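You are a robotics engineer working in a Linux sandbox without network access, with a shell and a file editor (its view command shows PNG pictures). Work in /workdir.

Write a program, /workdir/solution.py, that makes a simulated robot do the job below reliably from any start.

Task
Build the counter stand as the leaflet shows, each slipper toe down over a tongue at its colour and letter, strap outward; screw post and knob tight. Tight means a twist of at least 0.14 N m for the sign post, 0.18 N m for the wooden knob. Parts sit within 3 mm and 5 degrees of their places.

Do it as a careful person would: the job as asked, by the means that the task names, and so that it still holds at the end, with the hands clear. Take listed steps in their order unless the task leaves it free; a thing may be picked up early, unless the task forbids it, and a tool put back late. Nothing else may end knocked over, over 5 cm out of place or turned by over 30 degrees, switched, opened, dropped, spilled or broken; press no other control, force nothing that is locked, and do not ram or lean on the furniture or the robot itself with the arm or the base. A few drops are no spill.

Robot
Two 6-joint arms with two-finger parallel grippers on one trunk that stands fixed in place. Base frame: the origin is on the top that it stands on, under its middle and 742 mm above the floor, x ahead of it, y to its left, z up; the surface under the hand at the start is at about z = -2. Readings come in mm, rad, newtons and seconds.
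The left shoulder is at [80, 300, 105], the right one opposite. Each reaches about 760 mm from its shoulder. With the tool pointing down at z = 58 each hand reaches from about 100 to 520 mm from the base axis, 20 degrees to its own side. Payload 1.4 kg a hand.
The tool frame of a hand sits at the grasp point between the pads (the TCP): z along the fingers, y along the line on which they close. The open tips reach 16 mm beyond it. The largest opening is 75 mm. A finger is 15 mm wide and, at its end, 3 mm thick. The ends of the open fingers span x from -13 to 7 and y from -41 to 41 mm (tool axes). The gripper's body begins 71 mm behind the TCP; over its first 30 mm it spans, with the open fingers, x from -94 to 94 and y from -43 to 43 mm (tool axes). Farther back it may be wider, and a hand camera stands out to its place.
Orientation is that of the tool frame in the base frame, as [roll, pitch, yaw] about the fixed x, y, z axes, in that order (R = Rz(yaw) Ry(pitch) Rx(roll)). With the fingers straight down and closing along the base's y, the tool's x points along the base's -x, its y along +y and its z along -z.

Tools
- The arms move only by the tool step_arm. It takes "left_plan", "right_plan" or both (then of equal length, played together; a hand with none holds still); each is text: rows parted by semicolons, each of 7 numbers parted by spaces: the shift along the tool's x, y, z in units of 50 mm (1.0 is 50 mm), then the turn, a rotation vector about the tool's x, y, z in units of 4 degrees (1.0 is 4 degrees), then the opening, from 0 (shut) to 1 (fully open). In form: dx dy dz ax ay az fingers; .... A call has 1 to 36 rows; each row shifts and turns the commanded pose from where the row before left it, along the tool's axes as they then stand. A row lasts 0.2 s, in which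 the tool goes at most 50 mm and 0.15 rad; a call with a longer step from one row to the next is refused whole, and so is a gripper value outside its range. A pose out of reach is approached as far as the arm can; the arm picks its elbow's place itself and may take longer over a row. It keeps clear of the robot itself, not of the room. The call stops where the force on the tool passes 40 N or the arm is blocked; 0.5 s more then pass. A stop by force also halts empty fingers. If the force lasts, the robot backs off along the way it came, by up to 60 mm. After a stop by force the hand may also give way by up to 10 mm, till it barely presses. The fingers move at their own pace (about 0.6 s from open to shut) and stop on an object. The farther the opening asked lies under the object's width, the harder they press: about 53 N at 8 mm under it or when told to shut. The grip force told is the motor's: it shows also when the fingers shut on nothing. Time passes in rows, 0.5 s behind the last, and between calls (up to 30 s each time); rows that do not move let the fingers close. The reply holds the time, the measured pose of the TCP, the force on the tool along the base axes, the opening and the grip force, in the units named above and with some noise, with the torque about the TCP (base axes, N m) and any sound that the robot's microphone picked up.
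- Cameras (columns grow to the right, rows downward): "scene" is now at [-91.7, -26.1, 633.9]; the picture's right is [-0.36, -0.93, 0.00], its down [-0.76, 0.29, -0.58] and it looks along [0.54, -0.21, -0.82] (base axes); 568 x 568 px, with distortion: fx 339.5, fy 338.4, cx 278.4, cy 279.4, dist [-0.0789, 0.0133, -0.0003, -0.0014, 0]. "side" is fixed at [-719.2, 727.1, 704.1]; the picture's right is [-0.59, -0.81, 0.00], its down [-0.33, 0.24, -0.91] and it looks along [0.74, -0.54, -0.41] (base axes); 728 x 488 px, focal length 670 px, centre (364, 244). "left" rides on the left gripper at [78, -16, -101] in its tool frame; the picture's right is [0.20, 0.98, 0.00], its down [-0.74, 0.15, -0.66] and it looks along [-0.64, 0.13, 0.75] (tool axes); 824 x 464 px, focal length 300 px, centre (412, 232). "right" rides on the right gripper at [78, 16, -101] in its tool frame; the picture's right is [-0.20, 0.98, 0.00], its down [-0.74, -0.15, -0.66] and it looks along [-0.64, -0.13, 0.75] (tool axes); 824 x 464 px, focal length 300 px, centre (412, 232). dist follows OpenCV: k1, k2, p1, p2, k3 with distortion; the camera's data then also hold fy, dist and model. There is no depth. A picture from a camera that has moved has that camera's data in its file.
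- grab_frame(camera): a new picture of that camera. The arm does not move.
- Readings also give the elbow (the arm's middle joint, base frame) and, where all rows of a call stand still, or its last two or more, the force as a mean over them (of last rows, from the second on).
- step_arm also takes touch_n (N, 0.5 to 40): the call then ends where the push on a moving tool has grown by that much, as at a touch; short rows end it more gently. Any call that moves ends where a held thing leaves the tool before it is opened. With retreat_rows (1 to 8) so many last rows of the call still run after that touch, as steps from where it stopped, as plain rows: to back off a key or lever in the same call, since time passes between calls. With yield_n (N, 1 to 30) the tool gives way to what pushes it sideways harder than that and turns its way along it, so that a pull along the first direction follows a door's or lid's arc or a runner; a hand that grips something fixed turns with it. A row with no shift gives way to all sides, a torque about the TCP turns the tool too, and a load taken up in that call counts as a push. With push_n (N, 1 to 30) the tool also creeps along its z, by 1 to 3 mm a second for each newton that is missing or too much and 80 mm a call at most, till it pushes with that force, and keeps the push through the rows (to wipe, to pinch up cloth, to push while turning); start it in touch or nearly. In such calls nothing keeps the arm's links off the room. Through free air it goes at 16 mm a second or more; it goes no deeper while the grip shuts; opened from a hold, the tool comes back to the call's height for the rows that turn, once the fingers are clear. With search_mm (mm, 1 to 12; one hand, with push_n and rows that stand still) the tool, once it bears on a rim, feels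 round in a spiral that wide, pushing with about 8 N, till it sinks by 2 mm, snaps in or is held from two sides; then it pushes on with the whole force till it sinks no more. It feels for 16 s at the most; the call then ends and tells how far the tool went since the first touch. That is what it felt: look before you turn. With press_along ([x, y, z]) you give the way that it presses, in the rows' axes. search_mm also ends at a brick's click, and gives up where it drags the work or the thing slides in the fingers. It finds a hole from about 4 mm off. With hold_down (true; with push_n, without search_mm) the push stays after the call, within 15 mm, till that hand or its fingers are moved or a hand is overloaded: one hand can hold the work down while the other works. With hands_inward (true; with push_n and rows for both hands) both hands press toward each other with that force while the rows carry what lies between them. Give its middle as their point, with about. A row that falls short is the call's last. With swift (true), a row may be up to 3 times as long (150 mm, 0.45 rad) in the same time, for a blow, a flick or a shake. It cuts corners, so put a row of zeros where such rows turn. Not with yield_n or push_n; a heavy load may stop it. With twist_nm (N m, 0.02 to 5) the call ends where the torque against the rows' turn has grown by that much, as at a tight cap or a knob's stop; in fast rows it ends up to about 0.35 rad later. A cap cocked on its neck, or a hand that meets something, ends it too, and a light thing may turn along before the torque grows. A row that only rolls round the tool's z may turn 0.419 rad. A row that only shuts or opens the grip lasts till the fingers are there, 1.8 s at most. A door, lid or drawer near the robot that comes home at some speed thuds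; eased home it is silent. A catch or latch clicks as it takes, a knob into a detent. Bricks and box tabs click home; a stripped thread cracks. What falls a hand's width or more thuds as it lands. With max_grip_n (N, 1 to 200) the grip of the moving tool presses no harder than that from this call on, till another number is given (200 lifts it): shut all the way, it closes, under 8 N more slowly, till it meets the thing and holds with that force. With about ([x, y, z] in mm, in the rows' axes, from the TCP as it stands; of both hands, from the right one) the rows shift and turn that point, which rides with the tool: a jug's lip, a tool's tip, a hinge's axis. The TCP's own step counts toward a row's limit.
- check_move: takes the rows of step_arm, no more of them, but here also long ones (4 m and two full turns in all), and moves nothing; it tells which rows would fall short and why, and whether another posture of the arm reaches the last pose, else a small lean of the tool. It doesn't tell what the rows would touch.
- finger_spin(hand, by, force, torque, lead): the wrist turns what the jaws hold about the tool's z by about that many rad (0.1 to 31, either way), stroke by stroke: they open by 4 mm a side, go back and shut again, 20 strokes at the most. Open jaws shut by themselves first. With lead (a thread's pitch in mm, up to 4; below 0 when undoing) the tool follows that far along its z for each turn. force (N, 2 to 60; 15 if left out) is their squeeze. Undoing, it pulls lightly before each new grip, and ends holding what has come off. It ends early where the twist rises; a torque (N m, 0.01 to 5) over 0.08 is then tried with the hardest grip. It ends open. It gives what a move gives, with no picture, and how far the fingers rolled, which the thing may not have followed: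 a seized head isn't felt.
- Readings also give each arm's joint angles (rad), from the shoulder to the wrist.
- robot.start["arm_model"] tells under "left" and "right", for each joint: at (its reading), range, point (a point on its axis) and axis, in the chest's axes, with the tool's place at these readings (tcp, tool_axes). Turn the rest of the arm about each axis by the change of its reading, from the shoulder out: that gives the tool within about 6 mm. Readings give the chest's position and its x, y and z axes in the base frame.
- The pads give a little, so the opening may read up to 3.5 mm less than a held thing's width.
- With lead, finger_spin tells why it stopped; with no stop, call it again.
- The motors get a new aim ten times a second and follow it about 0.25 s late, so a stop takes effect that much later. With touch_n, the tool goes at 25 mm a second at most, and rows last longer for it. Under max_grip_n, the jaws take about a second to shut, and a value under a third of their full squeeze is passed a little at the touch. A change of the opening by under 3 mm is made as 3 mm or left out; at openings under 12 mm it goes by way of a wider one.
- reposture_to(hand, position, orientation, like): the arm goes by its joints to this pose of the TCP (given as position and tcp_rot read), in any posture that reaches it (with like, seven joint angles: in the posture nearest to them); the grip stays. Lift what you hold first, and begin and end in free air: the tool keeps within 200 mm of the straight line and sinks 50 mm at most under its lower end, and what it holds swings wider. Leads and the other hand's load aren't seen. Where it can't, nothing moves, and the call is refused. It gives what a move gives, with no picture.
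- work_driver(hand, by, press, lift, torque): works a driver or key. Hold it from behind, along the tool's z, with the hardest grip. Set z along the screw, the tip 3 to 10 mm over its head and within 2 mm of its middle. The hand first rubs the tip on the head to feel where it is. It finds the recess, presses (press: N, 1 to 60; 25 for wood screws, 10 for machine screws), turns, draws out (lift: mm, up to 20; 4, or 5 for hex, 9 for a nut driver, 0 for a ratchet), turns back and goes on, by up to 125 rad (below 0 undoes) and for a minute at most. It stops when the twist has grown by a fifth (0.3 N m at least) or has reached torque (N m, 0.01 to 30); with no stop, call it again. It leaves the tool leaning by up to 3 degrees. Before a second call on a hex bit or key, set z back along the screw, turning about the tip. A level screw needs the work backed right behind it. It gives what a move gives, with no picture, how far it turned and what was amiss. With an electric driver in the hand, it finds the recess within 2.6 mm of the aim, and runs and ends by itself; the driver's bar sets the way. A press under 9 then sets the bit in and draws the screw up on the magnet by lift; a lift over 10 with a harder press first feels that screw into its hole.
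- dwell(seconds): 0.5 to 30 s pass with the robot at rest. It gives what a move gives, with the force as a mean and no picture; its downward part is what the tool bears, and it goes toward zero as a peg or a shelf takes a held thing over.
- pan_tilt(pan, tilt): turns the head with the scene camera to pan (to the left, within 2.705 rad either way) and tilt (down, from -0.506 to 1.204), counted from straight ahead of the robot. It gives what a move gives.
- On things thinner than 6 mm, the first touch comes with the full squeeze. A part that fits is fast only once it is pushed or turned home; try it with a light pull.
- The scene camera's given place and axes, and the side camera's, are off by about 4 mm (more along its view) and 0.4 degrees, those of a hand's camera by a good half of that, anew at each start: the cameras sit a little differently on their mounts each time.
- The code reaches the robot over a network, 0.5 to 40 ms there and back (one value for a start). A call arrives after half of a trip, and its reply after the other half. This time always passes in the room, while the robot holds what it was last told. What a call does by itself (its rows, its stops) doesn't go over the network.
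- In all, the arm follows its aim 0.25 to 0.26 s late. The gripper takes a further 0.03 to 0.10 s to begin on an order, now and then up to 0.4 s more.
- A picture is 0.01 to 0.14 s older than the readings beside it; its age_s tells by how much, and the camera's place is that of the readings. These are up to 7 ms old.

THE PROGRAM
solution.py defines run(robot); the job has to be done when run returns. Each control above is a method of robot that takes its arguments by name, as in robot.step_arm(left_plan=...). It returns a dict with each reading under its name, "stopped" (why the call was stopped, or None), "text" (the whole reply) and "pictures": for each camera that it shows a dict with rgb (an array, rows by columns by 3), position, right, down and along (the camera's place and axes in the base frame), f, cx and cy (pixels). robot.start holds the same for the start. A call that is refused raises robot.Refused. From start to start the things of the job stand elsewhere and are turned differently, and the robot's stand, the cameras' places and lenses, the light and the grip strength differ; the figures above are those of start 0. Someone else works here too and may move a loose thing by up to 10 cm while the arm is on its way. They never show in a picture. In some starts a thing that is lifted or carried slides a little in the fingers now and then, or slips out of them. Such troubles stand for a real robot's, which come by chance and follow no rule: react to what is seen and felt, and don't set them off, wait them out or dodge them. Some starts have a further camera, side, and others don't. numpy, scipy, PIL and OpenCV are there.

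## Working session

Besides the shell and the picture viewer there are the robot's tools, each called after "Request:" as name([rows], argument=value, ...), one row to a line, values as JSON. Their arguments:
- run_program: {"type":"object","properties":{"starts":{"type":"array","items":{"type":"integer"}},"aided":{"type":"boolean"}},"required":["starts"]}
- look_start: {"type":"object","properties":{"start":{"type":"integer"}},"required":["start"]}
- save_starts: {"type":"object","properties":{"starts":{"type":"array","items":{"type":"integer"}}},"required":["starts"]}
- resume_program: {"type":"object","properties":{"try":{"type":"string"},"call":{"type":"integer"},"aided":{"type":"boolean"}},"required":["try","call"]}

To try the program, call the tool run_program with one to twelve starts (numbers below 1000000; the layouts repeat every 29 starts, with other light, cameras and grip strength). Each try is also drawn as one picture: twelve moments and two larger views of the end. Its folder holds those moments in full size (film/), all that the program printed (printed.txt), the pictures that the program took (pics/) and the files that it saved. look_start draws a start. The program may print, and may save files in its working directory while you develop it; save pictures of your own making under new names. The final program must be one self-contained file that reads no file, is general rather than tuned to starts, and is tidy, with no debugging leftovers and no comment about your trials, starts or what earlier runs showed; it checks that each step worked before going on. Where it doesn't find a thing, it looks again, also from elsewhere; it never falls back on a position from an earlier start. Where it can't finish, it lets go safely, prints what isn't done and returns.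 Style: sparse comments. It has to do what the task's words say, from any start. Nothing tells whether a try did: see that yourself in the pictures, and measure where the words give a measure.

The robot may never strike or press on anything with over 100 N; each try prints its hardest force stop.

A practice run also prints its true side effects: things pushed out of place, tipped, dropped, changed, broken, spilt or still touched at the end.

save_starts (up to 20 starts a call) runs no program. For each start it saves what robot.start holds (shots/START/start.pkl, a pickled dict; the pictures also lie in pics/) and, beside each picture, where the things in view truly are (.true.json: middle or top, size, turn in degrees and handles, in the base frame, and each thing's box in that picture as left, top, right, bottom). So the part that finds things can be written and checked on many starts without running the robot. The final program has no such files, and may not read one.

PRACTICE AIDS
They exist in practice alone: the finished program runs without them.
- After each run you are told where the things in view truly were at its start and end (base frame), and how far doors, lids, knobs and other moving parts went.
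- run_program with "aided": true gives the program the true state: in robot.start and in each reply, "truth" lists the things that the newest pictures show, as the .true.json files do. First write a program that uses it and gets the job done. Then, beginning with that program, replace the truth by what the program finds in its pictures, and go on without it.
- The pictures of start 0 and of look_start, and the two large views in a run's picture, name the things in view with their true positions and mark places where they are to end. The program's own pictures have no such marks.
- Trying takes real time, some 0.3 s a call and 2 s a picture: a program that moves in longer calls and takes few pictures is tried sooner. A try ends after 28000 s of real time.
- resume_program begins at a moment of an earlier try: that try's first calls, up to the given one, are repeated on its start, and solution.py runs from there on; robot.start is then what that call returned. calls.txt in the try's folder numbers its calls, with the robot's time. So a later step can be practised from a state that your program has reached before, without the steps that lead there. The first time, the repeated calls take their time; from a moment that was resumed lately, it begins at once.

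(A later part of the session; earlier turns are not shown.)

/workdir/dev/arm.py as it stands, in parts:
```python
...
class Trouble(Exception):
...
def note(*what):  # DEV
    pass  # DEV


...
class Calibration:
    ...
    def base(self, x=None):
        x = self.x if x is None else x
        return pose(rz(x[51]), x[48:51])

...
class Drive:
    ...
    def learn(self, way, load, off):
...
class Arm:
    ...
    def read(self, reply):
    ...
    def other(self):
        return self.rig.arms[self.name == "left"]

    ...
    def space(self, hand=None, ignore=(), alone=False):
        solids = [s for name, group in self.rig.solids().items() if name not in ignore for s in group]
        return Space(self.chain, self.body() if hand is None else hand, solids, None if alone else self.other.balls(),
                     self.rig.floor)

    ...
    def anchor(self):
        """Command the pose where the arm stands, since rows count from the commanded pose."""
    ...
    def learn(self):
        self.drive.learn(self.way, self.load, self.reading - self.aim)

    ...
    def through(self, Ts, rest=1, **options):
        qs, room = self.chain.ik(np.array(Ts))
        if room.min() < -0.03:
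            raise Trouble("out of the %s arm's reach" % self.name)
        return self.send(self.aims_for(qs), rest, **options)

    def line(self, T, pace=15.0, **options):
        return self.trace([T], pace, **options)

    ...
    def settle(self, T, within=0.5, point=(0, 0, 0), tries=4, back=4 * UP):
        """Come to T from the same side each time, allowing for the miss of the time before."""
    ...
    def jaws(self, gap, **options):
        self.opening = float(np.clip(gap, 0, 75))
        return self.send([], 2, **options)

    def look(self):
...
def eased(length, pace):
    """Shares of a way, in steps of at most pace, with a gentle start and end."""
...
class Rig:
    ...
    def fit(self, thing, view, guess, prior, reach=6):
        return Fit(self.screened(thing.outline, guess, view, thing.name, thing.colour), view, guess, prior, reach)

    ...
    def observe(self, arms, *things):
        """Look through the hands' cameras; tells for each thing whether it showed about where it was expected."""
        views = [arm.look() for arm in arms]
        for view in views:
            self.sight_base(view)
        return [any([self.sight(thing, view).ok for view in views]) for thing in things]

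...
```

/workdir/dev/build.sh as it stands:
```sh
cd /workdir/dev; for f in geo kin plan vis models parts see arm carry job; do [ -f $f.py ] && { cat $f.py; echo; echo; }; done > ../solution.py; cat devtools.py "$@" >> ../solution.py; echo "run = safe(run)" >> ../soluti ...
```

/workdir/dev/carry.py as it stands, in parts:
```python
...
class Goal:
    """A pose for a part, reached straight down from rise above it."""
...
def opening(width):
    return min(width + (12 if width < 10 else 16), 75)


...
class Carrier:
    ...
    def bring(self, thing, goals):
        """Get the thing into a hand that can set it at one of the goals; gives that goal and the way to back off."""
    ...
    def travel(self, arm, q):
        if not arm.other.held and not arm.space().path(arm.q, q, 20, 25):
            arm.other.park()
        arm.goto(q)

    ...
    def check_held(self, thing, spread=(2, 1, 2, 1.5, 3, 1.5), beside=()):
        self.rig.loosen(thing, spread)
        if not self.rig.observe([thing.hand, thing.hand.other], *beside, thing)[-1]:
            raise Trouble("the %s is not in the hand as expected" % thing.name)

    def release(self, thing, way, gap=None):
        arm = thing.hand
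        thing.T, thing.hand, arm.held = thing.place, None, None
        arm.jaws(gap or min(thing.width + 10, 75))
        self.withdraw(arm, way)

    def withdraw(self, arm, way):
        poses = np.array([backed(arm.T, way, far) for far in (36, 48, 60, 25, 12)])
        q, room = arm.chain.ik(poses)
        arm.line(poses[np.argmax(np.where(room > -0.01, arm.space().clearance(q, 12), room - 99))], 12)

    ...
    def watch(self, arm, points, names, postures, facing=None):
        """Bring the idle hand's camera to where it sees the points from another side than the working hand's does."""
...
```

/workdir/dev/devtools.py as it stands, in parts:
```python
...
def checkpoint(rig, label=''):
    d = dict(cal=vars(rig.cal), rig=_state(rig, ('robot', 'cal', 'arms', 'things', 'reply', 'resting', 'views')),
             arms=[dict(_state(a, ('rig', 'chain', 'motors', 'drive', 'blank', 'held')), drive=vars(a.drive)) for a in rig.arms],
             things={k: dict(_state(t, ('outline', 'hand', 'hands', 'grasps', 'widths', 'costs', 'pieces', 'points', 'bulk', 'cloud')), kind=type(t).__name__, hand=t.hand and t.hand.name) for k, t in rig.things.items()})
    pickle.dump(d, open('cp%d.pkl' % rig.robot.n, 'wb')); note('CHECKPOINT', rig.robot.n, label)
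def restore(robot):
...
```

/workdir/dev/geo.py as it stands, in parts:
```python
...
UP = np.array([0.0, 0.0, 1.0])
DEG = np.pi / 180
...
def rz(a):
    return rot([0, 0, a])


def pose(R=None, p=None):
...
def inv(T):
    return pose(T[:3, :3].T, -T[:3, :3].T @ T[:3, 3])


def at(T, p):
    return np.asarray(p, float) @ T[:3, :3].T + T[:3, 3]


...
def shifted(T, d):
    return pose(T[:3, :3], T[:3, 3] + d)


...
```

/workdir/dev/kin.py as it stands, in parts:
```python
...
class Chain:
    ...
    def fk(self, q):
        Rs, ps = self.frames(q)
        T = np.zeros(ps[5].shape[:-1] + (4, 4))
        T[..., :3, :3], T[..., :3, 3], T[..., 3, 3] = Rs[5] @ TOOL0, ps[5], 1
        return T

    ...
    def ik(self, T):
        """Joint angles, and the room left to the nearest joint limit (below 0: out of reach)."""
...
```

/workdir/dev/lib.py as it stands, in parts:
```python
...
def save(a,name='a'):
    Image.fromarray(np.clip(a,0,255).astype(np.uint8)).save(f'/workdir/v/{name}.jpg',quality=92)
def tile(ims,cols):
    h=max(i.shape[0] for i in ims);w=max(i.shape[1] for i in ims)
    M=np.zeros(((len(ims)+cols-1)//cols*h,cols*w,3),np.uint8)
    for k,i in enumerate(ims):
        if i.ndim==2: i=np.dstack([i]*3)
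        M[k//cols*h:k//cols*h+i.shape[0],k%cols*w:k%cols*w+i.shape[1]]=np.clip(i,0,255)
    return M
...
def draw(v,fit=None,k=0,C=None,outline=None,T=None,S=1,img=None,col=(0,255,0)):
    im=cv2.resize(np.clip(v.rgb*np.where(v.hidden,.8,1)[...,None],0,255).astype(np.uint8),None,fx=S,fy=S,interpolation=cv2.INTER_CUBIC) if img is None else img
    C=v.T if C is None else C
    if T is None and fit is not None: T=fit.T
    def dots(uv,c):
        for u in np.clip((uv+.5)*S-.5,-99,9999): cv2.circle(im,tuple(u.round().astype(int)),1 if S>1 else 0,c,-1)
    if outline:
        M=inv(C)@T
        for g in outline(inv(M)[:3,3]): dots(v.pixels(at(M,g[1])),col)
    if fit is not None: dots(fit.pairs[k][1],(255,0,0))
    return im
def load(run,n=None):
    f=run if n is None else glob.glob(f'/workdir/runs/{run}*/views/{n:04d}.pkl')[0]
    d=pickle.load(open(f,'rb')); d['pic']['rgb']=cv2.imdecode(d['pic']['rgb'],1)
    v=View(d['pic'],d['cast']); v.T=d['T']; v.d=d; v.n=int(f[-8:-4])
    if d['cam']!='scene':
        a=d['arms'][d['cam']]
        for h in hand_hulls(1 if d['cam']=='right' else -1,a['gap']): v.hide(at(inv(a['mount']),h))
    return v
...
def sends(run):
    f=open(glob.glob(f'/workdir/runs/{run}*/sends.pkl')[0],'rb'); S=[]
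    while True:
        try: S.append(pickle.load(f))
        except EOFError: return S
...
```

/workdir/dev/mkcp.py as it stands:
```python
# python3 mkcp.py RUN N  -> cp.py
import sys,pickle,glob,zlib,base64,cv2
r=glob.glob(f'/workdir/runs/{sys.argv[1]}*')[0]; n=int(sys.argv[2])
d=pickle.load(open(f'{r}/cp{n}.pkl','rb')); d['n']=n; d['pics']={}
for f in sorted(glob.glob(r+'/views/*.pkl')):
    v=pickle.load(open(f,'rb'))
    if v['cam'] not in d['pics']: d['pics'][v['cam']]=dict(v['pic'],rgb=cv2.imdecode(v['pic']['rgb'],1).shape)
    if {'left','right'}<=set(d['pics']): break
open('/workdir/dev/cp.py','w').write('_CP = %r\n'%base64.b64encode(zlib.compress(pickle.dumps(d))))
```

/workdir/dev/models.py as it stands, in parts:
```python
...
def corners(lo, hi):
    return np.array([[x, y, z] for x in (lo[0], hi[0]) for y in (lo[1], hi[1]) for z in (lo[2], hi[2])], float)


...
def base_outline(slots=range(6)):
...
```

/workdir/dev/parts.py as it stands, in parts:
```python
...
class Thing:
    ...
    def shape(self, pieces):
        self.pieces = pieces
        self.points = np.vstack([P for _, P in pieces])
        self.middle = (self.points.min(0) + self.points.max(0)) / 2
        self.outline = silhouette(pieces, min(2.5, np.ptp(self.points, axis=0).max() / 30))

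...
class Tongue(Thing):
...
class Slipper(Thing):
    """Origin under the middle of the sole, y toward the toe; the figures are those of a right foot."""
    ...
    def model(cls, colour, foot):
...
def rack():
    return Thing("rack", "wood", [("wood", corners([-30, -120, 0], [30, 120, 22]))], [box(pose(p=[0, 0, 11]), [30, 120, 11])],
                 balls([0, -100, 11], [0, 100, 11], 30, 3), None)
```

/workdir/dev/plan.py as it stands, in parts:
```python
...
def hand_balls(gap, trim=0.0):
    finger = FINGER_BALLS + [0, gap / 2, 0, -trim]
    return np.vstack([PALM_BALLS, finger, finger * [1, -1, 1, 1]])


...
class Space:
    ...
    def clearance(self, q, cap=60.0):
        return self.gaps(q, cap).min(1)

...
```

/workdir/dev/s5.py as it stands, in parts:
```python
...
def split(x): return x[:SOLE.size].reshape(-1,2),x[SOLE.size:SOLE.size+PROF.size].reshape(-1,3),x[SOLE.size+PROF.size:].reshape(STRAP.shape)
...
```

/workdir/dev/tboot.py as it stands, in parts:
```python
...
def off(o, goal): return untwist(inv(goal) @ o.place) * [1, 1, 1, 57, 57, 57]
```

```bash
cd /workdir/runs; grep -v " pic " 010_start6/log.txt | sed -n '/CHECKPOINT/,$p' | cut -c1-420 | head -48; grep "TRIAL\|DONE\|swept" 010_start6/log.txt | cut -c1-200| tail -n +7; grep -v " pic " 010_start18/log.txt | grep -B14 Traceback | cut -c1-300;  grep -v " pic " 010_start6/log.txt | grep -B5 Traceback | cut -c1-300
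```

```text
  82.0 CHECKPOINT 47 boot
  82.0 TAKE tongue 0 left grasp 80 [0.0 0.0 93.0] [0.00 0.50 -0.87] 36 cost 0.62 1.27 0.00
  86.8   base left True 273 0.98 [-0.8 -2.3 -1.8 -0.3 -0.0 0.1 0.0] 14.01
  86.8   sight tongue 0 left True 21 0.94 12 [0.29 -0.01 -0.01 -0.07 0.35 0.03 0.01] 0.24
  90.6 closed 34.80 36 51.60 [-0.1 -0.1 -2.0] [0.80 -0.26 -0.78 0.08 0.10 0.11]
  92.5 bring tongue 0 left 0.65
 103.6   base left True 74 0.98 [-0.6 0.5 -1.2 0.0 -0.0 0.2 0.0] 4.93
 103.6   base right True 181 0.92 [0.1 0.5 -1.2 0.1 0.1 0.1 0.2] 5.83
 103.6   sight tongue 0 left True 88 0.90 22 [-0.67 0.35 0.51 -0.04 0.37 0.19 0.02] 0.17
 103.6   sight tongue 0 right True 48 0.96 6 [-0.02 -0.88 0.60 0.51 0.07 -0.73 -0.19] 2.75
 103.6 OFF [-6.4 -3.4 19.1 0.0 1.6 -0.6]
 105.6   base left True 82 0.99 [-0.9 -0.1 -1.1 -0.0 0.0 0.1 0.0] 5.29
 105.6   base right True 164 0.89 [-0.20 0.06 -0.17 0.02 0.10 0.09 0.16] 0.92
 105.6   sight tongue 0 left True 88 0.88 8 [-0.01 0.20 -0.06 -0.04 0.01 0.03 -0.21] 0.05
 105.6   sight tongue 0 right True 41 0.96 6 [-0.03 -0.06 0.01 -0.11 0.01 -0.23 -0.29] 0.06
 105.6 OFF [1.2 1.2 7.7 0.3 -0.1 -0.1]
 107.9    reply: the left tool went since the first touch [0.6, 0.1, 0.0]
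 126.9 None time_s: 126.9 | left_position: [449.8, 155.1, 93.6] | left_tcp_rot: [3.075, 0.505, -2.697] | left_contact_force: [-1.2, -0.4, 11.4] | left_mean force: [-2.99, -0.86, 10.4] | left_torque: [0.17, 0.31, 0.13] | left_finger_gap: 35.1 | left_finger_force: 51.5 | left_joint angles: [0.45, 0.408, 0.0, 1.466, 0.99, 2.002,  [1.5 1.4 -23.0 1.2 -1.3 -1.1]
 127.6 anchored [1.3 1.3 -22.5 1.3 -1.3 -1.3] time_s: 127.6 | left_position: [449.5, 155.2, 94.1] | left_tcp_rot: [3.075, 0.506, -2.7] | left_contact_force: [-1.0, 0.7, 0.3] | left_torque: [0.12, 0.06, -0.04] | left_finger_gap: 35.1 | left_finger_force: 51.8
 127.6 TRIAL search_in 36 [-0.86 0.93 0.00] True [0.4 2.2 -22.5 1.3 -1.3 -1.3]
 130.1   base left True 76 0.99 [-0.56 0.24 -0.75 0.01 0.02 0.09 0.05] 2.02
 130.1   base right True 164 0.90 [-0.20 0.06 -0.14 0.00 0.09 0.07 0.18] 0.65
 130.1   sight tongue 0 left True 90 0.88 8 [-0.1 -2.1 0.0 -1.4 0.0 -0.1 -0.2] 1.59
 130.1   sight tongue 0 right True 40 0.97 6 [-0.04 -0.03 -0.01 -0.18 0.02 -0.29 -0.36] 0.16
 130.1 OFF [-0.3 -0.2 5.4 -1.0 0.0 -0.0]
 134.5   B touch [13.7 -3.9 -1.3]
 137.7   B swept [11.8 2.2 -3.2]
 141.2   B end [18.6 -0.7 -4.7]
 145.1   B up [17.0 0.6 -10.4]
 145.1 TRIAL tilt_in 36 [1.2 -0.8 0.0] True [0.2 -0.2 -10.3 -0.1 0.3 0.0]
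 147.0   base left True 78 0.99 [-0.6 -0.1 -1.5 -0.1 -0.0 0.1 0.0] 6.07
 147.0   base right True 171 0.90 [-0.15 0.07 -0.11 0.00 0.06 0.07 0.16] 0.45
 147.0   sight tongue 0 left True 89 0.88 8 [0.02 -0.01 -0.01 -0.19 -0.02 -0.01 -0.25] 0.04
 147.0   sight tongue 0 right True 41 0.97 6 [-0.04 -0.20 0.09 -0.14 0.02 -0.26 -0.32] 0.14
 147.0 OFF [-0.0 1.3 9.8 0.1 -0.1 -0.0]
 151.6   B touch [13.7 -3.3 2.6]
 155.1   B swept [16.1 5.2 -0.3]
 158.4   B end [22.0 2.0 -1.4]
 162.2   B up [21.0 2.4 -1.6]
 162.2 TRIAL tilt_in 36 [1.3 -0.5 0.0] False [4.3 1.9 -1.8 0.8 -0.8 -0.0]
 163.9   base left True 75 0.99 [-0.61 0.39 -0.92 -0.01 0.01 0.10 0.05] 3.14
 163.9   base right True 167 0.90 [-0.16 0.05 -0.09 -0.01 0.04 0.05 0.18] 0.20
 163.9   sight tongue 0 left True 89 0.89 8 [0.03 -0.15 0.12 -0.30 0.02 -0.06 -0.23] 0.24
 163.9   sight tongue 0 right True 40 0.98 6 [-0.03 -0.13 0.06 -0.10 0.01 -0.31 -0.37] 0.09
 163.9 OFF [2.3 -0.3 7.4 -0.2 -0.4 -0.0]
 168.5   B touch [14.8 -3.0 -0.6]
 171.6   B swept [11.2 1.2 -2.5]
 175.1   B end [19.2 -1.4 -5.6]
 178.8 TRIAL tilt_in 36 [-0.00 0.00 0.00] True [-0.8 -0.2 -9.6 -0.1 0.4 0.1]
 185.3 DONE 0 [True] [-0.3 0.1 -22.3 0.4 0.0 -0.2] []
 225.6 TRIAL search_in 4 [-1.3 1.2 0.0] True [-3.4 -0.9 -23.3 -0.3 0.2 0.5]
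 236.0   B swept [12.3 3.6 -2.9]
 243.3 TRIAL tilt_in 4 [0.8 -1.2 0.0] True [-1.0 -0.2 -4.8 0.2 0.6 -0.1]
 252.5   B swept [14.6 2.9 -5.3]
 260.0 TRIAL tilt_in 4 [-0.10 0.97 0.00] False [-1.5 1.3 -4.4 0.1 0.5 -0.0]
 269.2   B swept [13.3 2.8 -3.7]
 276.6 TRIAL tilt_in 4 [0.00 -0.00 0.00] True [0.1 -0.2 -7.9 -0.1 0.2 0.0]
 283.5 DONE 1 [True] [-0.0 -0.0 -22.9 -0.7 0.0 0.0] [([447.0, 64.0, 67.0], 0, [6.0, 128.0])]
 338.8 TRIAL search_in 4 [1.4 1.0 0.0] True [-8.7 -0.0 -22.2 0.0 6.5 -5.9]
 350.2   B swept [11.9 2.2 -2.6]
 357.5 TRIAL tilt_in 4 [0.21 -0.98 0.00] True [-0.6 0.4 -10.3 0.7 0.0 -0.1]
 367.1   B swept [11.5 0.1 -1.4]
 374.4 TRIAL tilt_in 4 [0.51 -0.21 0.00] True [-0.4 0.7 -10.5 0.5 -0.0 -0.0]
 381.6 DONE 2 [True] [-0.3 -0.4 -23.5 0.6 -0.3 -0.0] []
 449.6 TRIAL search_in 36 [0.87 -0.90 0.00] True [-1.4 2.9 -21.1 3.6 2.0 0.2]
 459.1   B swept [15.9 -0.2 -5.9]
 466.7 TRIAL tilt_in 36 [-0.39 0.97 0.00] True [-1.9 -0.5 -13.2 -0.4 0.5 0.2]
 476.2   B swept [11.4 7.9 -0.0]
 483.4 TRIAL tilt_in 36 [1.5 -0.4 0.0] False [-4.1 5.1 -0.0 1.4 1.8 -0.0]
 492.2   B swept [12.1 7.3 -0.2]
 499.7 TRIAL tilt_in 36 [-0.00 0.00 0.00] False [-5.5 5.3 -0.6 1.3 1.6 0.2]
 508.9   B swept [15.0 1.4 -5.6]
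 516.6 TRIAL tilt_in 36 [-0.00 -0.00 0.00] True [-0.8 0.6 -12.5 0.1 0.3 -0.1]
 522.9 DONE 3 [True] [-0.1 -0.4 -22.2 -0.1 -0.3 0.4] [([376.0, 23.0, 67.0], 0, [6.0, 128.0])]
 572.0 TRIAL search_in 36 [-0.86 -0.47 0.00] True [2.0 19.3 -20.4 12.3 -1.1 -0.9]
 205.6 OFF [1.1 2.2 20.2 0.4 -0.6 0.7]
 207.7   base left True 36 0.98 [0.08 -0.27 0.10 -0.08 -0.11 0.08 0.03] 0.96
 207.7   base right True 63 0.99 [-0.61 0.07 -0.42 0.00 0.25 -0.04 0.07] 1.99
 207.7   sight tongue 1 left True 79 0.85 8 [-0.01 -0.32 0.20 -0.23 0.11 -0.14 -0.15] 0.39
 207.7   sight tongue 1 right True 74 0.75 7 [-0.28 0.17 0.04 -0.02 0.03 0.39 -0.37] 0.92
 207.7 OFF [-0.0 0.2 6.1 -0.3 0.0 -0.0]
 210.0    reply: the left tool went since the first touch [0.6, 0.3, -0.4]
 228.6 None time_s: 228.6 | left_position: [438.4, 154.4, 91.7] | left_tcp_rot: [-3.091, 0.853, 2.494] | left_contact_force: [-4.7, 1.2, 11.0] | left_mean force: [-2.61, 1.42, 9.99] | left_torque: [-0.02, 0.42, 0.03] | left_finger_gap: 35.0 | left_finger_force: 53.3 | left_joint angles: [0.258, 0.02
 229.3 anchored [2.8 14.2 -21.2 8.3 -0.5 -1.1] time_s: 229.3 | left_position: [438.7, 153.1, 94.0] | left_tcp_rot: [-3.086, 0.86, 2.497] | left_contact_force: [0.7, -0.7, 1.7] | left_torque: [0.02, 0.15, 0.04] | left_finger_gap: 35.0 | left_finger_force: 52.8
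 229.3 TRIAL search_in 36 [-0.65 0.04 0.00] True [2.1 14.3 -21.2 8.3 -0.5 -1.1]
 231.9   base left True 26 0.58 [0.43 -0.22 -0.00 -0.08 -0.10 0.08 -0.04] 1.08
 231.9   base right True 64 0.99 [-0.46 0.16 -0.40 -0.00 0.25 -0.01 0.07] 1.84
 231.9   sight tongue 1 left False 78 0.49 8 [-0.55 -0.01 0.09 -0.01 0.36 -0.01 -0.02] 1.84
 231.9   sight tongue 1 right False 76 0.02 11 [-0.03 0.44 -0.04 -0.12 -0.03 -0.11 0.05] 1.84
 231.9 Traceback (most recent call last):
 572.0 TRIAL search_in 36 [-0.86 -0.47 0.00] True [2.0 19.3 -20.4 12.3 -1.1 -0.9]
 575.1   base left True 118 0.89 [-1.3 -0.3 -0.4 -0.1 -0.2 0.2 0.0] 15.17
 575.1   base right True 89 0.93 [0.18 0.02 0.14 0.03 -0.02 -0.14 0.08] 1.23
 575.1   sight tongue 4 left False 88 0.48 8 [-0.8 -1.2 0.1 -0.5 0.3 0.0 0.1] 1.23
 575.1   sight tongue 4 right False 63 0.00 8 [0.00 0.00 0.00 0.00 -0.00 0.00 0.00] 1.23
 575.1 Traceback (most recent call last):
```

```bash
cd /workdir/dev
cat > t8.py <<'EOF'
def sweep(arm, thing, A, G, gap):
    angles = np.arange(-360, 361, 5) * DEG
    q, room = arm.chain.ik(np.array([A @ pose(rz(a)) @ G for a in angles]))
    ok = room > 0.06
    if ok.any(): ok[ok] = arm.space(hand_balls(gap), [thing.name], True).clearance(q[ok], 20) > 14
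    lab, n = ndimage.label(ok)
    if not n: return 0, 0
    a = angles[lab == 1 + np.argmax(np.bincount(lab)[1:])]
    return a[-1], a[0]
def short(rig): return ' '.join(l for l in rig.reply['text'].split('\n') if not l.startswith(('left_', 'right_', 'chest', 'head', 'time')))[:300]
def run(robot):
    rig = restore(robot); car = Carrier(rig); o = rig.things['post']; rig.tag = 'post'
    B = lambda z=0: shifted(rig.cal.base(), z * UP)
    goals = [Goal(B(6) @ pose(rz(a * DEG)), 26) for a in range(0, 360, 30)]
    g, way = car.bring(o, goals); a = o.hand
    hi, lo = sweep(a, o, B(14), inv(o.grip), 41); note('range', hi / DEG, lo / DEG)
    tool = lambda z, t=hi: B(z) @ pose(rz(t)) @ inv(o.grip)
    car.travel(a, a.chain.ik(tool(34, hi - .1))[0])
    car.watch(a, at(B(), corners([-13, -13, 2], [13, 13, 90])), [o.name], a.chain.ik(np.array([tool(20, t) for t in np.linspace(lo, hi, 9)]))[0])
    car.check_held(o); E = lambda t=hi: off(o, B() @ pose(rz(t))); note('OFF', E())
    for t in range(6):
        a.line(tool(19), 5); a.learn(); car.check_held(o, [.5, .2, .5, .3, 1, .3]); note('OFF', E())
        a.settle(tool(14.5), .6, o.grip[:3, 3], 3); rig.observe(rig.arms, o); note('OFF', E())
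        a.line(tool(4), 1.5); note('down', E(), a.force, short(rig)); car.check_held(o, [.5, .2, .5, .3, 1, .3]); note('OFF', E())
        if E()[2] < 10.5: break
    checkpoint(rig, 'on stud')
    z = E()[2]
    r = a.through([tool(z - 3, t) for t in np.linspace(hi, lo, 30)]); note('turned', r, E(lo), a.force, a.torque, short(rig))
    a.line(shifted(a.T, 7 * UP), 2); note('pull', E(lo), a.force); rig.observe(rig.arms, o); note('OFF', E(lo))
    a.line(tool(z, lo), 2)
    checkpoint(rig, 'first stroke')
    total = hi - lo
    while total < 9 * 2 * np.pi:
        z = max(9 - total / 2 / np.pi * 1.25, 0)
        a.jaws(41); a.through([tool(z, lo + (hi - lo) * s) for s in eased(hi - lo, .135)]); a.learn(); e0 = E()
        a.jaws(0, max_grip_n=12); gap = a.gap
        r = a.through([tool(z, hi + (lo - hi) * s) for s in eased(hi - lo, .135)], twist_nm=.2); total += hi - lo
        note('stroke', total / 2 / np.pi, r, e0[:3], gap, a.squeeze, E(lo), a.force, a.torque, short(rig))
        a.other.look()
    checkpoint(rig, 'screwed')
    car.release(o, 0, 45)
EOF
python3 mkcp.py 010_start6 47 && sh build.sh tboot.py cp.py t8.py; sed -n 45,49p ../runs/010_start6/calls.txt | cut -c1-150
```

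```text
45 79.9 s check_move
46 82.0 s step_arm
47 82.0 s grab_frame
48 82.5 s check_move
49 86.8 s step_arm
```

Request:
resume_program(try="010_start6", call=47, aided=true)

```text
start 6: the program ran to its end; ended at 96 s after 7 calls; force stops 0; side effects: stand post is still touched; picture: runs/011_start6/film.png
truly, at the start (base frame, mm): stand base middle [376.0, 105.0, 20.0], turned -90.0 degrees; small orange right-foot slipper middle [366.0, -208.0, 24.0], turned 2.0 degrees; small orange left-foot slipper middle [490.0, 437.0, 24.0], turned -176.0 degrees; small purple right-foot slipper middle [194.0, 447.0, 24.0], turned 89.0 degrees; small purple left-foot slipper middle [509.0, -249.0, 24.0], turned -13.0 degrees; small teal right-foot slipper middle [90.0, -116.0, 24.0], turned -83.0 degrees; small teal left-foot slipper middle [350.0, 491.0, 24.0], turned 169.0 degrees; wooden tongue middle [283.0, 288.0, 66.0], turned -90.0 degrees; wooden tongue middle [317.0, 287.0, 66.0], turned -90.0 degrees; wooden tongue middle [357.0, 287.0, 66.0], turned -90.0 degrees; wooden tongue middle [403.0, 287.0, 66.0], turned -90.0 degrees; wooden tongue middle [443.0, 287.0, 66.0], turned -90.0 degrees; wooden tongue middle [477.0, 286.0, 66.0], turned -90.0 degrees; stand sign middle [612.0, -95.0, 25.0], turned -109.0 degrees; sign post middle [581.0, 29.0, 139.0], turned -117.0 degrees; wooden knob middle [181.0, -25.0, 14.0], turned 99.0 degrees
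truly, at the end (base frame, mm): stand base middle [376.0, 105.0, 20.0], turned -90.0 degrees; small orange right-foot slipper middle [366.0, -208.0, 24.0], turned 2.0 degrees; small orange left-foot slipper middle [490.0, 437.0, 24.0], turned -176.0 degrees; small purple right-foot slipper middle [194.0, 447.0, 24.0], turned 89.0 degrees; small purple left-foot slipper middle [509.0, -249.0, 24.0], turned -13.0 degrees; small teal right-foot slipper middle [90.0, -116.0, 24.0], turned -83.0 degrees; small teal left-foot slipper middle [350.0, 491.0, 24.0], turned 169.0 degrees; wooden tongue middle [283.0, 288.0, 66.0], turned -90.0 degrees; wooden tongue middle [317.0, 287.0, 66.0], turned -90.0 degrees; wooden tongue middle [357.0, 287.0, 66.0], turned -90.0 degrees; wooden tongue middle [403.0, 287.0, 66.0], turned -90.0 degrees; wooden tongue middle [443.0, 287.0, 66.0], turned -90.0 degrees; wooden tongue middle [477.0, 286.0, 66.0], turned -90.0 degrees; stand sign middle [612.0, -95.0, 25.0], turned -109.0 degrees; sign post middle [578.0, 28.0, 139.0], turned -117.0 degrees; wooden knob middle [181.0, -25.0, 14.0], turned 99.0 degrees
CRASH 
    try: f(robot)
         ~^^^^^^^
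  File "solution.py", line 1623, in run
    g, way = car.bring(o, goals); a = o.hand
             ~~~~~~~~~^^^^^^^^^^
  File "solution.py", line 1345, in bring
    self.take(thing, goals)
    ~~~~~~~~~^^^^^^^^^^^^^^
  File "solution.py", line 1381, in take
    raise Trouble("the %s did not come free" % thing.name)
<run_path>.Trouble: the post did not come free
```

```bash
cd /workdir/runs; cat 011_start6/log.txt | head -12 | cut -c1-250; cd ../dev; python3 - <<'EOF'
from lib import *
for s in sends('011')[-3:]: print(s['stop'],s['F'],s['aim'],' '.join(l for l in s['text'].split('\n') if not l.startswith(('left_','right_','chest','head'))))
EOF
```

```text
  82.0 restored left [-0.04 0.15 -0.52 0.49 -0.29 -0.13]
  82.0 restored right [0.10 -0.21 0.04 0.18 -0.00 0.05]
  82.0 TAKE post right grasp 37 [0.0 0.0 174.0] [-0.84 0.48 -0.26] 25 cost 0.37 0.74 0.00
  88.7   pic 50 right post
  88.7   base right False 0 0.00 [0.00 0.00 0.00 0.00 0.00 0.00 0.00] 19.99
  88.7   sight post right True 83 0.99 26 [4.1 3.2 -1.0 -0.0 -0.1 0.5 0.0] 1.34
  94.0 closed 23.50 25 52.10 [-3.9 -0.7 -0.2] [-0.59 0.87 -0.15 -0.01 -0.01 0.01]
  94.0    reply: stopped in row 7 (right hand) the held thing left the tool; the commanded pose is now the measured one
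  96.0 right stopped in row 7 (right hand): the held thing left the tool; the commanded pose is now the measured one
  96.0 Traceback (most recent call last):
  File "solution.py", line 1539, in g
    try: f(robot)
None [0.1 0.2 1.4] [ 0.54  0.54  1.45 -0.13  0.08  0.03] time_s: 92.9 right joints allow a turn about the tool's z of: [1.92, -2.094]
None [-0.7 -1.4  1.5] [ 0.54  0.54  1.45 -0.13  0.08  0.03] time_s: 94.0 right joints allow a turn about the tool's z of: [1.92, -2.094]
stopped in row 7 (right hand): the held thing left the tool; the commanded pose is now the measured one [ 0.4 -0.3  0.5] [ 0.54  0.52  1.36 -0.04  0.08  0.02] time_s: 96.0 right joints allow a turn about the tool's z of: [1.92, -2.094] stopped in row 7 (right hand): the held thing left the tool; the commanded pose is now the measured one
```

```bash
cd /workdir/dev; ls ../runs/011_start6/film; python3 - <<'EOF'
from lib import *
for s in sends('011'): print(s['gap'],s['o'],Chain('right').fk(s['reading'])[:3,3],Chain('right').fk(np.reshape(s['aims'],(-1,6)))[-3:,:3,3].round().tolist(), len(s['aims']))
print(sends('011')[-1]['text'][-700:])
EOF
```

```text
00_0s.png
01_7s.png
02_18s.png
03_26s.png
04_37s.png
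05_47s.png
06_61s.png
07_69s.png
08_74s.png
09_80s.png
10_94s.png
11_96s.png
41.3 {} [535.85   5.14 201.57] [[544.0, -15.0, 200.0], [539.0, 0.0, 196.0], [536.0, 6.0, 194.0]] 26
41.3 {} [586.76  30.5  190.98] [[584.0, 29.0, 188.0], [587.0, 31.0, 187.0], [588.0, 32.0, 186.0]] 8
41.3 {} [585.15  31.03 187.37] [[586.0, 31.0, 175.0], [585.0, 31.0, 174.0], [585.0, 31.0, 174.0]] 5
23.5 {'max_grip_n': 200} [585.19  31.01 187.39] [] 0
5.9 {} [587.    31.32 212.12] [[585.0, 31.0, 232.0], [585.0, 31.0, 235.0], [585.0, 31.0, 236.0]] 6
5.6
left_joint angles: [0.534, 0.192, 0.0, 1.517, 1.375, 2.386, 1.984]
left_elbow: [121.0, 264.1, 363.9]
right_position: [587.0, 31.3, 212.1]
right_tcp_rot: [2.977, 1.304, -2.688]
right_contact_force: [0.4, -0.3, 0.5]
right_torque: [0.02, -0.08, -0.02]
right_finger_gap: 5.9
right_finger_force: 51.8
right_joint angles: [0.538, 0.518, 0.0, 1.36, -0.044, 1.487, 0.023]
right_elbow: [190.0, -222.9, 333.7]
right joints allow a turn about the tool's z of: [1.92, -2.094]
chest position: [0.0, -0.1, 105.0]
chest axes: [[1.0, 0.0, 0.0], [0.0, 1.0, 0.0], [0.0, 0.0, 1.0]]
head pan, tilt: [0.211, 0.97]
stopped in row 7 (right hand): the held thing left the tool; the commanded pose is now the measured one
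```

View /workdir/runs/011_start6/film.png

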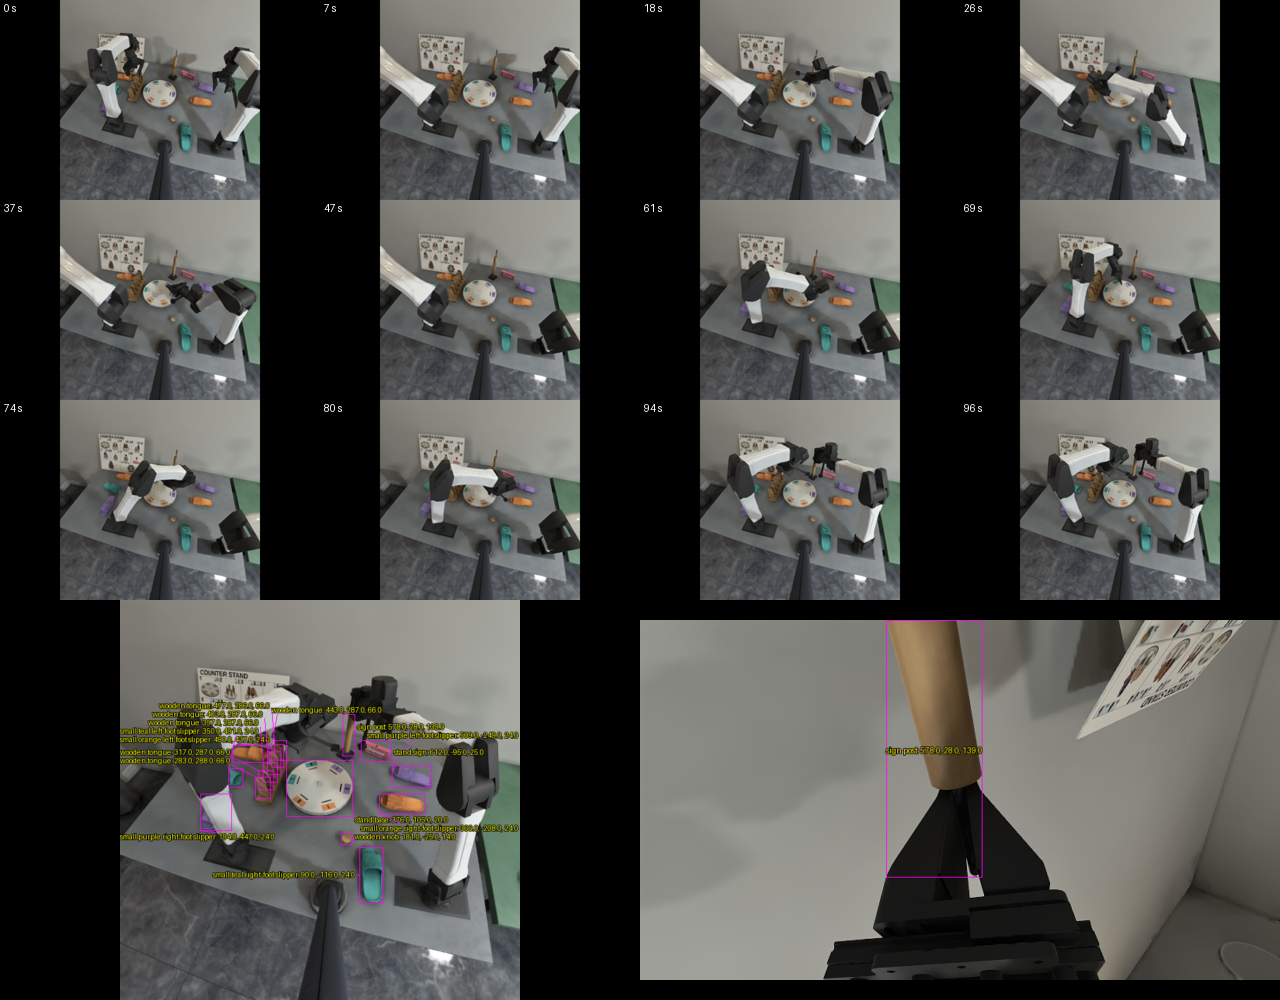

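```bash
cd /workdir/dev; python3 - <<'EOF'
s=open('carry.py').read()
s=s.replace('''                raise Trouble("the %s did not come free" % thing.name)
''','''                thing.hand = arm.held = None
                arm.jaws(opening(width))
                self.withdraw(arm, way)
''')
open('carry.py','w').write(s)
EOF
sh build.sh tboot.py cp.py t8.py
```

```text
(no output)
```

Request:
resume_program(try="010_start6", call=47, aided=true)

```text
start 6: the program ran to its end; ended at 325 s after 108 calls; force stops 0; side effects: none; picture: runs/012_start6/film.png
truly, at the start (base frame, mm): stand base middle [376.0, 105.0, 20.0], turned -90.0 degrees; small orange right-foot slipper middle [366.0, -208.0, 24.0], turned 2.0 degrees; small orange left-foot slipper middle [490.0, 437.0, 24.0], turned -176.0 degrees; small purple right-foot slipper middle [194.0, 447.0, 24.0], turned 89.0 degrees; small purple left-foot slipper middle [509.0, -249.0, 24.0], turned -13.0 degrees; small teal right-foot slipper middle [90.0, -116.0, 24.0], turned -83.0 degrees; small teal left-foot slipper middle [350.0, 491.0, 24.0], turned 169.0 degrees; wooden tongue middle [283.0, 288.0, 66.0], turned -90.0 degrees; wooden tongue middle [317.0, 287.0, 66.0], turned -90.0 degrees; wooden tongue middle [357.0, 287.0, 66.0], turned -90.0 degrees; wooden tongue middle [403.0, 287.0, 66.0], turned -90.0 degrees; wooden tongue middle [443.0, 287.0, 66.0], turned -90.0 degrees; wooden tongue middle [477.0, 286.0, 66.0], turned -90.0 degrees; stand sign middle [612.0, -95.0, 25.0], turned -109.0 degrees; sign post middle [581.0, 29.0, 139.0], turned -117.0 degrees; wooden knob middle [181.0, -25.0, 14.0], turned 99.0 degrees
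truly, at the end (base frame, mm): stand base middle [376.0, 105.0, 20.0], turned -90.0 degrees; small orange right-foot slipper middle [366.0, -208.0, 24.0], turned 2.0 degrees; small orange left-foot slipper middle [490.0, 437.0, 24.0], turned -176.0 degrees; small purple right-foot slipper middle [194.0, 447.0, 24.0], turned 89.0 degrees; small purple left-foot slipper middle [509.0, -249.0, 24.0], turned -13.0 degrees; small teal right-foot slipper middle [90.0, -116.0, 24.0], turned -83.0 degrees; small teal left-foot slipper middle [350.0, 491.0, 24.0], turned 169.0 degrees; wooden tongue middle [283.0, 288.0, 66.0], turned -90.0 degrees; wooden tongue middle [317.0, 287.0, 66.0], turned -90.0 degrees; wooden tongue middle [357.0, 287.0, 66.0], turned -90.0 degrees; wooden tongue middle [403.0, 287.0, 66.0], turned -90.0 degrees; wooden tongue middle [443.0, 287.0, 66.0], turned -90.0 degrees; wooden tongue middle [477.0, 286.0, 66.0], turned -90.0 degrees; stand sign middle [612.0, -95.0, 25.0], turned -109.0 degrees; sign post middle [376.0, 105.0, 153.0], turned -22.0 degrees; wooden knob middle [181.0, -25.0, 14.0], turned 99.0 degrees
CRASH getattr(self.robot, name)(**arguments)
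                 ~~~~~~~~~~~~~~~~~~~~~~~~~^^^^^^^^^^^^^
  File "solution.py", line 1517, in g
    r = f(**a)
           ~~~~~~~~~~~~^^
Refused: row 1 steps farther than a row can; nothing moved
```

```bash
cd /workdir/runs; grep -v " pic \| base " 012_start6/log.txt | cut -c1-280 | head -90
```

```text
  82.0 restored left [0.58 -0.12 -0.63 -0.26 -0.37 0.42]
  82.0 restored right [-0.26 -0.08 0.01 0.07 0.01 -0.14]
  82.0 TAKE post right grasp 37 [0.0 0.0 174.0] [-0.84 0.48 -0.26] 25 cost 0.37 0.74 0.00
  88.8   sight post right True 83 0.99 26 [4.1 3.0 -0.6 -0.0 -0.1 0.5 0.0] 1.08
  94.0 closed 23.50 25 52.00 [-4.8 -0.2 -0.4] [0.6 1.4 -0.3 -0.0 0.2 -0.1]
  96.0 bring post right 0.38
  96.0 range 60.00 -75.00
 104.7   sight post right True 48 0.84 24 [2.7 -2.9 0.2 -0.5 -0.5 0.1 0.1] 0.87
 104.7   sight post left False 0 0.00 6 [0.00 0.00 0.00 0.00 0.00 0.00 0.00] 0.87
 104.7 OFF [4.3 -7.8 26.8 -2.0 -0.8 -5.9]
 107.2   sight post right True 53 0.76 8 [1.8 -1.0 -0.1 -0.3 -0.6 0.0 0.2] 0.34
 107.2   sight post left False 0 0.00 6 [0.00 0.00 0.00 0.00 0.00 0.00 0.00] 0.34
 107.2 OFF [2.5 -1.0 15.8 -0.6 -0.6 -0.2]
 109.5    settle [-1.00 -1.00 1.00 -1.00 -1.00 -1.00] [-0.5 1.7 0.4 -2.3 9.3 5.0] [-3.6 -19.2 -0.3 -7.3 2.6 -1.0] [1.9 -1.3 -0.5]
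 111.7    settle [-1.00 -1.00 1.00 -1.00 -1.00 -1.00] [-0.1 -8.8 12.9 -8.1 2.6 4.6] [-3.7 -29.1 13.4 -16.3 5.2 3.6] [1.2 -0.0 -1.3]
 113.8    settle [-1.00 -1.00 1.00 -1.00 -1.00 -1.00] [-0.5 2.3 1.6 -6.8 -2.1 -0.2] [-4.2 -22.2 9.8 -19.8 2.1 1.5] [-2.0 -0.4 1.5]
 113.8   sight post left False 0 0.00 6 [0.00 0.00 0.00 0.00 0.00 0.00 0.00] 0.34
 113.8   sight post right True 53 0.78 6 [1.0 -0.7 -0.1 -0.2 -0.3 0.0 0.3] 0.18
 113.8 OFF [-1.2 -1.6 16.0 -0.2 0.1 0.1]
 116.9 down [-0.9 -3.1 12.4 0.0 -0.0 0.1] [3.8 1.3 1.5] right joints allow a turn about the tool's z of: [0.349, -0.873]
 116.9   sight post right True 52 0.79 8 [1.3 -1.0 -0.1 -0.3 -0.4 0.0 0.2] 0.16
 116.9   sight post left False 0 0.00 6 [0.00 0.00 0.00 0.00 0.00 0.00 0.00] 0.16
 116.9 OFF [-0.4 -3.4 12.4 -0.1 -0.2 0.1]
 118.6   sight post right True 53 0.79 8 [0.83 -0.76 -0.02 -0.19 -0.22 0.01 0.19] 0.12
 118.6   sight post left False 0 0.00 6 [0.00 0.00 0.00 0.00 0.00 0.00 0.00] 0.12
 118.6 OFF [0.6 -0.2 15.3 -0.3 0.0 -0.2]
 120.9    settle [-1.00 -1.00 1.00 -1.00 -1.00 -1.00] [-0.6 18.2 -37.9 30.0 3.2 -6.9] [-4.0 -4.4 -36.3 20.9 2.8 -12.1] [0.5 -0.1 -1.2]
 123.0    settle [-1.00 -1.00 1.00 -1.00 -1.00 -1.00] [0.1 -17.0 37.1 -35.6 7.9 18.9] [-4.0 -21.4 0.7 -15.7 10.8 8.0] [1.8 -1.6 -0.3]
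 125.1    settle [-1.00 -1.00 1.00 -1.00 -1.00 -1.00] [0.3 -3.6 1.9 -2.2 -2.2 -6.3] [-3.7 -18.2 -12.1 -2.8 5.4 -7.0] [-1.9 -0.6 -1.0]
 125.1   sight post left False 0 0.00 6 [0.00 0.00 0.00 0.00 0.00 0.00 0.00] 0.12
 125.1   sight post right True 52 0.78 6 [1.2 -1.1 -0.1 -0.3 -0.4 0.0 0.2] 0.16
 125.1 OFF [-1.0 -1.8 13.5 -0.5 0.3 -0.1]
 127.8 down [-0.8 -1.1 12.4 0.6 -0.0 -0.1] [0.90 0.00 -0.30] right joints allow a turn about the tool's z of: [0.524, -0.873]
 127.8   sight post right True 52 0.79 8 [1.5 -1.1 -0.1 -0.3 -0.4 0.0 0.2] 0.17
 127.8   sight post left False 0 0.00 6 [0.00 0.00 0.00 0.00 0.00 0.00 0.00] 0.17
 127.8 OFF [-0.2 -1.4 12.4 0.5 -0.2 -0.1]
 129.5   sight post right True 52 0.78 8 [0.91 -0.86 -0.02 -0.24 -0.25 0.00 0.16] 0.10
 129.5   sight post left False 0 0.00 6 [0.00 0.00 0.00 0.00 0.00 0.00 0.00] 0.10
 129.5 OFF [2.1 0.8 13.6 -0.3 -0.2 -0.2]
 131.8    settle [-1.00 -1.00 1.00 -1.00 -1.00 -1.00] [0.6 -6.3 10.2 -8.8 4.7 5.9] [-3.2 -26.5 9.1 -16.8 7.2 1.1] [1.5 -0.9 -1.2]
 133.9    settle [-1.00 -1.00 1.00 -1.00 -1.00 -1.00] [-0.4 18.2 -37.3 38.6 4.8 -15.9] [-3.6 -8.3 -28.9 22.7 12.0 -15.9] [1.5 0.2 -1.0]
 136.0    settle [-1.00 -1.00 1.00 -1.00 -1.00 -1.00] [0.0 4.3 -6.2 6.6 -3.2 -1.6] [-3.4 -11.3 -20.2 13.8 6.9 -11.1] [-0.1 0.9 1.0]
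 136.0   sight post left False 0 0.00 6 [0.00 0.00 0.00 0.00 0.00 0.00 0.00] 0.10
 136.0   sight post right True 52 0.77 6 [1.3 -0.8 -0.0 -0.2 -0.4 0.0 0.2] 0.20
 136.0 OFF [-0.2 0.5 15.5 0.2 -0.0 0.0]
 138.9 down [0.3 1.4 6.0 0.2 -0.0 -0.1] [8.1 5.6 2.8] right joints allow a turn about the tool's z of: [0.524, -0.873]
 138.9   sight post right True 52 0.80 8 [1.9 -1.0 0.0 -0.3 -0.6 0.0 0.2] 0.38
 138.9   sight post left False 0 0.00 6 [0.00 0.00 0.00 0.00 0.00 0.00 0.00] 0.38
 138.9 OFF [1.3 1.0 6.1 0.1 -0.3 -0.1]
 138.9 CHECKPOINT 93 on stud
 145.8 turned None [-0.7 0.6 6.2 -0.0 0.1 -0.2] [-0.7 -8.9 -3.0] [0.22 -0.03 0.04] right joints allow a turn about the tool's z of: [0.873, -0.698]
 147.8 pull [-0.3 0.8 6.5 -0.0 0.0 -0.6] [-1.7 -11.0 -5.8]
 147.8   sight post left False 0 0.00 6 [0.00 0.00 0.00 0.00 0.00 0.00 0.00] 0.38
 147.8   sight post right True 52 0.94 6 [1.8 -1.2 -0.1 -0.3 -0.6 0.0 0.3] 0.53
 147.8 OFF [0.4 0.3 6.5 -0.2 -0.2 -0.6]
 149.4 CHECKPOINT 98 first stroke
 165.4 stroke 0.75 None [0.0 5.1 14.5] 23.80 13.80 [-2.2 1.6 14.0 0.1 0.5 -0.1] [0.8 1.5 1.2] [0.00 0.08 0.00] right joints allow a turn about the tool's z of: [0.873, -0.698]
 182.6 stroke 1.12 None [-0.1 2.2 11.3] 24.60 7.70 [-0.2 2.2 12.4 0.3 0.1 0.4] [0.2 -4.7 -0.9] [-0.06 0.07 0.09] right joints allow a turn about the tool's z of: [0.873, -0.698]
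 199.1 stroke 1.50 None [-1.1 1.5 11.1] 24.00 15.20 [1.6 0.9 7.2 0.1 -0.4 0.5] [-0.8 -7.6 1.0] [0.06 -0.05 0.01] right joints allow a turn about the tool's z of: [0.873, -0.698]
 215.9 stroke 1.87 None [-0.5 1.1 11.0] 24.00 14.40 [-0.1 1.6 11.9 0.1 0.1 0.3] [0.2 -1.1 0.8] [-0.12 0.19 0.02] right joints allow a turn about the tool's z of: [0.873, -0.698]
 231.8 stroke 2.25 None [-0.9 1.8 9.9] 24.30 14.00 [-1.1 1.6 11.3 0.0 0.3 -0.1] [0.1 -6.9 0.0] [0.02 0.03 0.04] right joints allow a turn about the tool's z of: [0.873, -0.698]
 248.1 stroke 2.62 None [1.4 0.8 9.8] 24.30 14.10 [0.0 2.3 10.6 0.2 0.0 0.0] [0.4 -8.0 -0.1] [0.06 0.07 0.05] right joints allow a turn about the tool's z of: [0.873, -0.873]
 264.4 stroke 3.00 None [1.0 3.2 9.6] 24.30 14.30 [-1.2 2.5 9.2 0.3 0.3 0.1] [0.2 -6.8 0.5] [-0.09 0.01 0.05] right joints allow a turn about the tool's z of: [0.873, -0.873]
 280.8 stroke 3.37 None [0.2 1.7 7.8] 24.30 13.70 [2.0 1.3 2.0 0.1 -0.5 0.1] [-0.8 -8.3 0.0] [0.25 -0.06 0.03] right joints allow a turn about the tool's z of: [0.873, -0.873]
 296.1 stroke 3.75 None [0.8 1.6 7.6] 24.30 14.50 [-1.1 2.7 8.5 0.4 0.4 -0.2] [0.6 -7.9 0.1] [0.04 0.04 0.08] right joints allow a turn about the tool's z of: [0.873, -0.873]
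 312.8 stroke 4.12 None [-0.0 1.9 6.5] 24.00 11.20 [-6.7 2.4 8.2 -0.0 1.1 -0.4] [2.4 -6.9 -0.1] [-0.13 0.13 0.01] right joints allow a turn about the tool's z of: [0.873, -0.873]
 321.4    reply: stopped in row 6 (right hand) the torque grew by the amount asked; the commanded pose is now the measured one
 323.9 right stopped in row 6 (right hand): the torque grew by the amount asked; the commanded pose is now the measured one
 323.9 stroke 4.50 stopped in row 6 (right hand): the torque grew by the amount asked; the commanded pose is now the measured one [-0.1 1.3 3.9] 24.30 12.60 [-5.6 -3.2 4.1 0.4 0.6 103.4] [-3.1 -1.6 0.0] [0.05 0.07 -0.13] right joints allow a turn about the tool's z of: [2.269, -1
 325.0 Traceback (most recent call last):
  File "solution.py", line 1541, in g
    try: f(robot)
         ~^^^^^^^
  File "solution.py", line 1645, in run
    a.jaws(41); a.through([tool(z, lo + (hi - lo) * s) for s in eased(hi - lo, .135)]); a.learn(); e0 = E()
                ~~~~~~~~~^^^^^^^^^^^^^^^^^^^^^^^^^^^^^^^^^^^^^^^^^^^^^^^^^^^^^^^^^^^^^
  File "solution.py", line 1050, in through
    return self.send(self.aims_for(qs), rest, **options)
           ~~~~~~~~~^^^^^^^^^^^^^^^^^^^^^^^^^^^^^^^^^^^^
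  File "solution.py", line 1548, in _send2
    r = _send(self, aims, rest, **o)
  File "solution.py", line 970, in send
    reply = self.rig.call("step_arm", **self.rows(part), **options)
  File "solution.py", line 1166, in call
    self.reply = getattr(self.robot, name)(**arguments)
                 ~~~~~~~~~~~~~~~~~~~~~~~~~^^^^^^^^^^^^^
  File "solution.py", line 1517, in g
    r = f(**a)
```

```bash
cd /workdir/dev
python3 - <<'EOF'
s=open('lib.py').read()
s=s.replace("dots(fit.pairs[k][1],(255,0,0))","dots(fit.hits,(255,0,0))")
s+='''
_TH={}
def mk(k,s):
    if k not in _TH: _TH[k]=rack() if k=='rack' else Tongue(k) if 'tongue' in k else Slipper(k,k.split()[0]) if ' ' in k else globals()[k.capitalize()]()
    t=_TH[k]
    if s.get('foot'): t.shape(t.model(t.colour,s['foot']))
    return t
def placed(v,k):
    s=v.d['things'][k]; return v.d['arms'][s['hand']]['T']@s['grip'] if s['hand'] else s['T']
def show(run,ns,names=(),cols=2,name='a',scale=1):
    ims=[]
    for n in ns:
        v=load(run,n); im=draw(v,outline=base_outline([]),T=v.d['base'])
        for k in names: im=draw(v,outline=mk(k,v.d['things'][k]).outline,T=placed(v,k),img=im)
        cv2.putText(im,'%d %s'%(n,v.d['cam']),(5,18),0,.6,(255,255,0),2); ims.append(cv2.resize(im,None,fx=scale,fy=scale,interpolation=cv2.INTER_AREA))
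    save(tile(ims,cols),name)
'''
open('lib.py','w').write(s)
EOF
grep " pic \| base " ../runs/012_start6/log.txt | head -8;  grep " pic " ../runs/012_start6/log.txt | awk '{printf "%s%s ",$3,substr($4,1,1)}'; python3 -c "
from lib import *
import glob
f=sorted(glob.glob('/workdir/runs/012*/views/*'))
ns=[int(x[-8:-4]) for x in f]
show('012',[ns[1],ns[2],92,93],['post'])"
```

```text
  88.8   pic 50 right post
  88.8   base right False 0 0.00 [0.00 0.00 0.00 0.00 0.00 0.00 0.00] 19.99
 104.7   pic 59 right post
 104.7   pic 60 left post
 104.7   base right False 0 0.00 [0.00 0.00 0.00 0.00 0.00 0.00 0.00] 1.08
 104.7   base left False 0 0.00 [0.00 0.00 0.00 0.00 0.00 0.00 0.00] 1.08
 107.2   pic 62 right post
 107.2   pic 63 left post
50r 59r 60l 62r 63l 67l 68r 70r 71l 73r 74l 78l 79r 81r 82l 84r 85l 89l 90r 92r 93l 96l 97r 103l 108l 113l 118l 123l 128l 133l 138l 143l 148l 153l 
```

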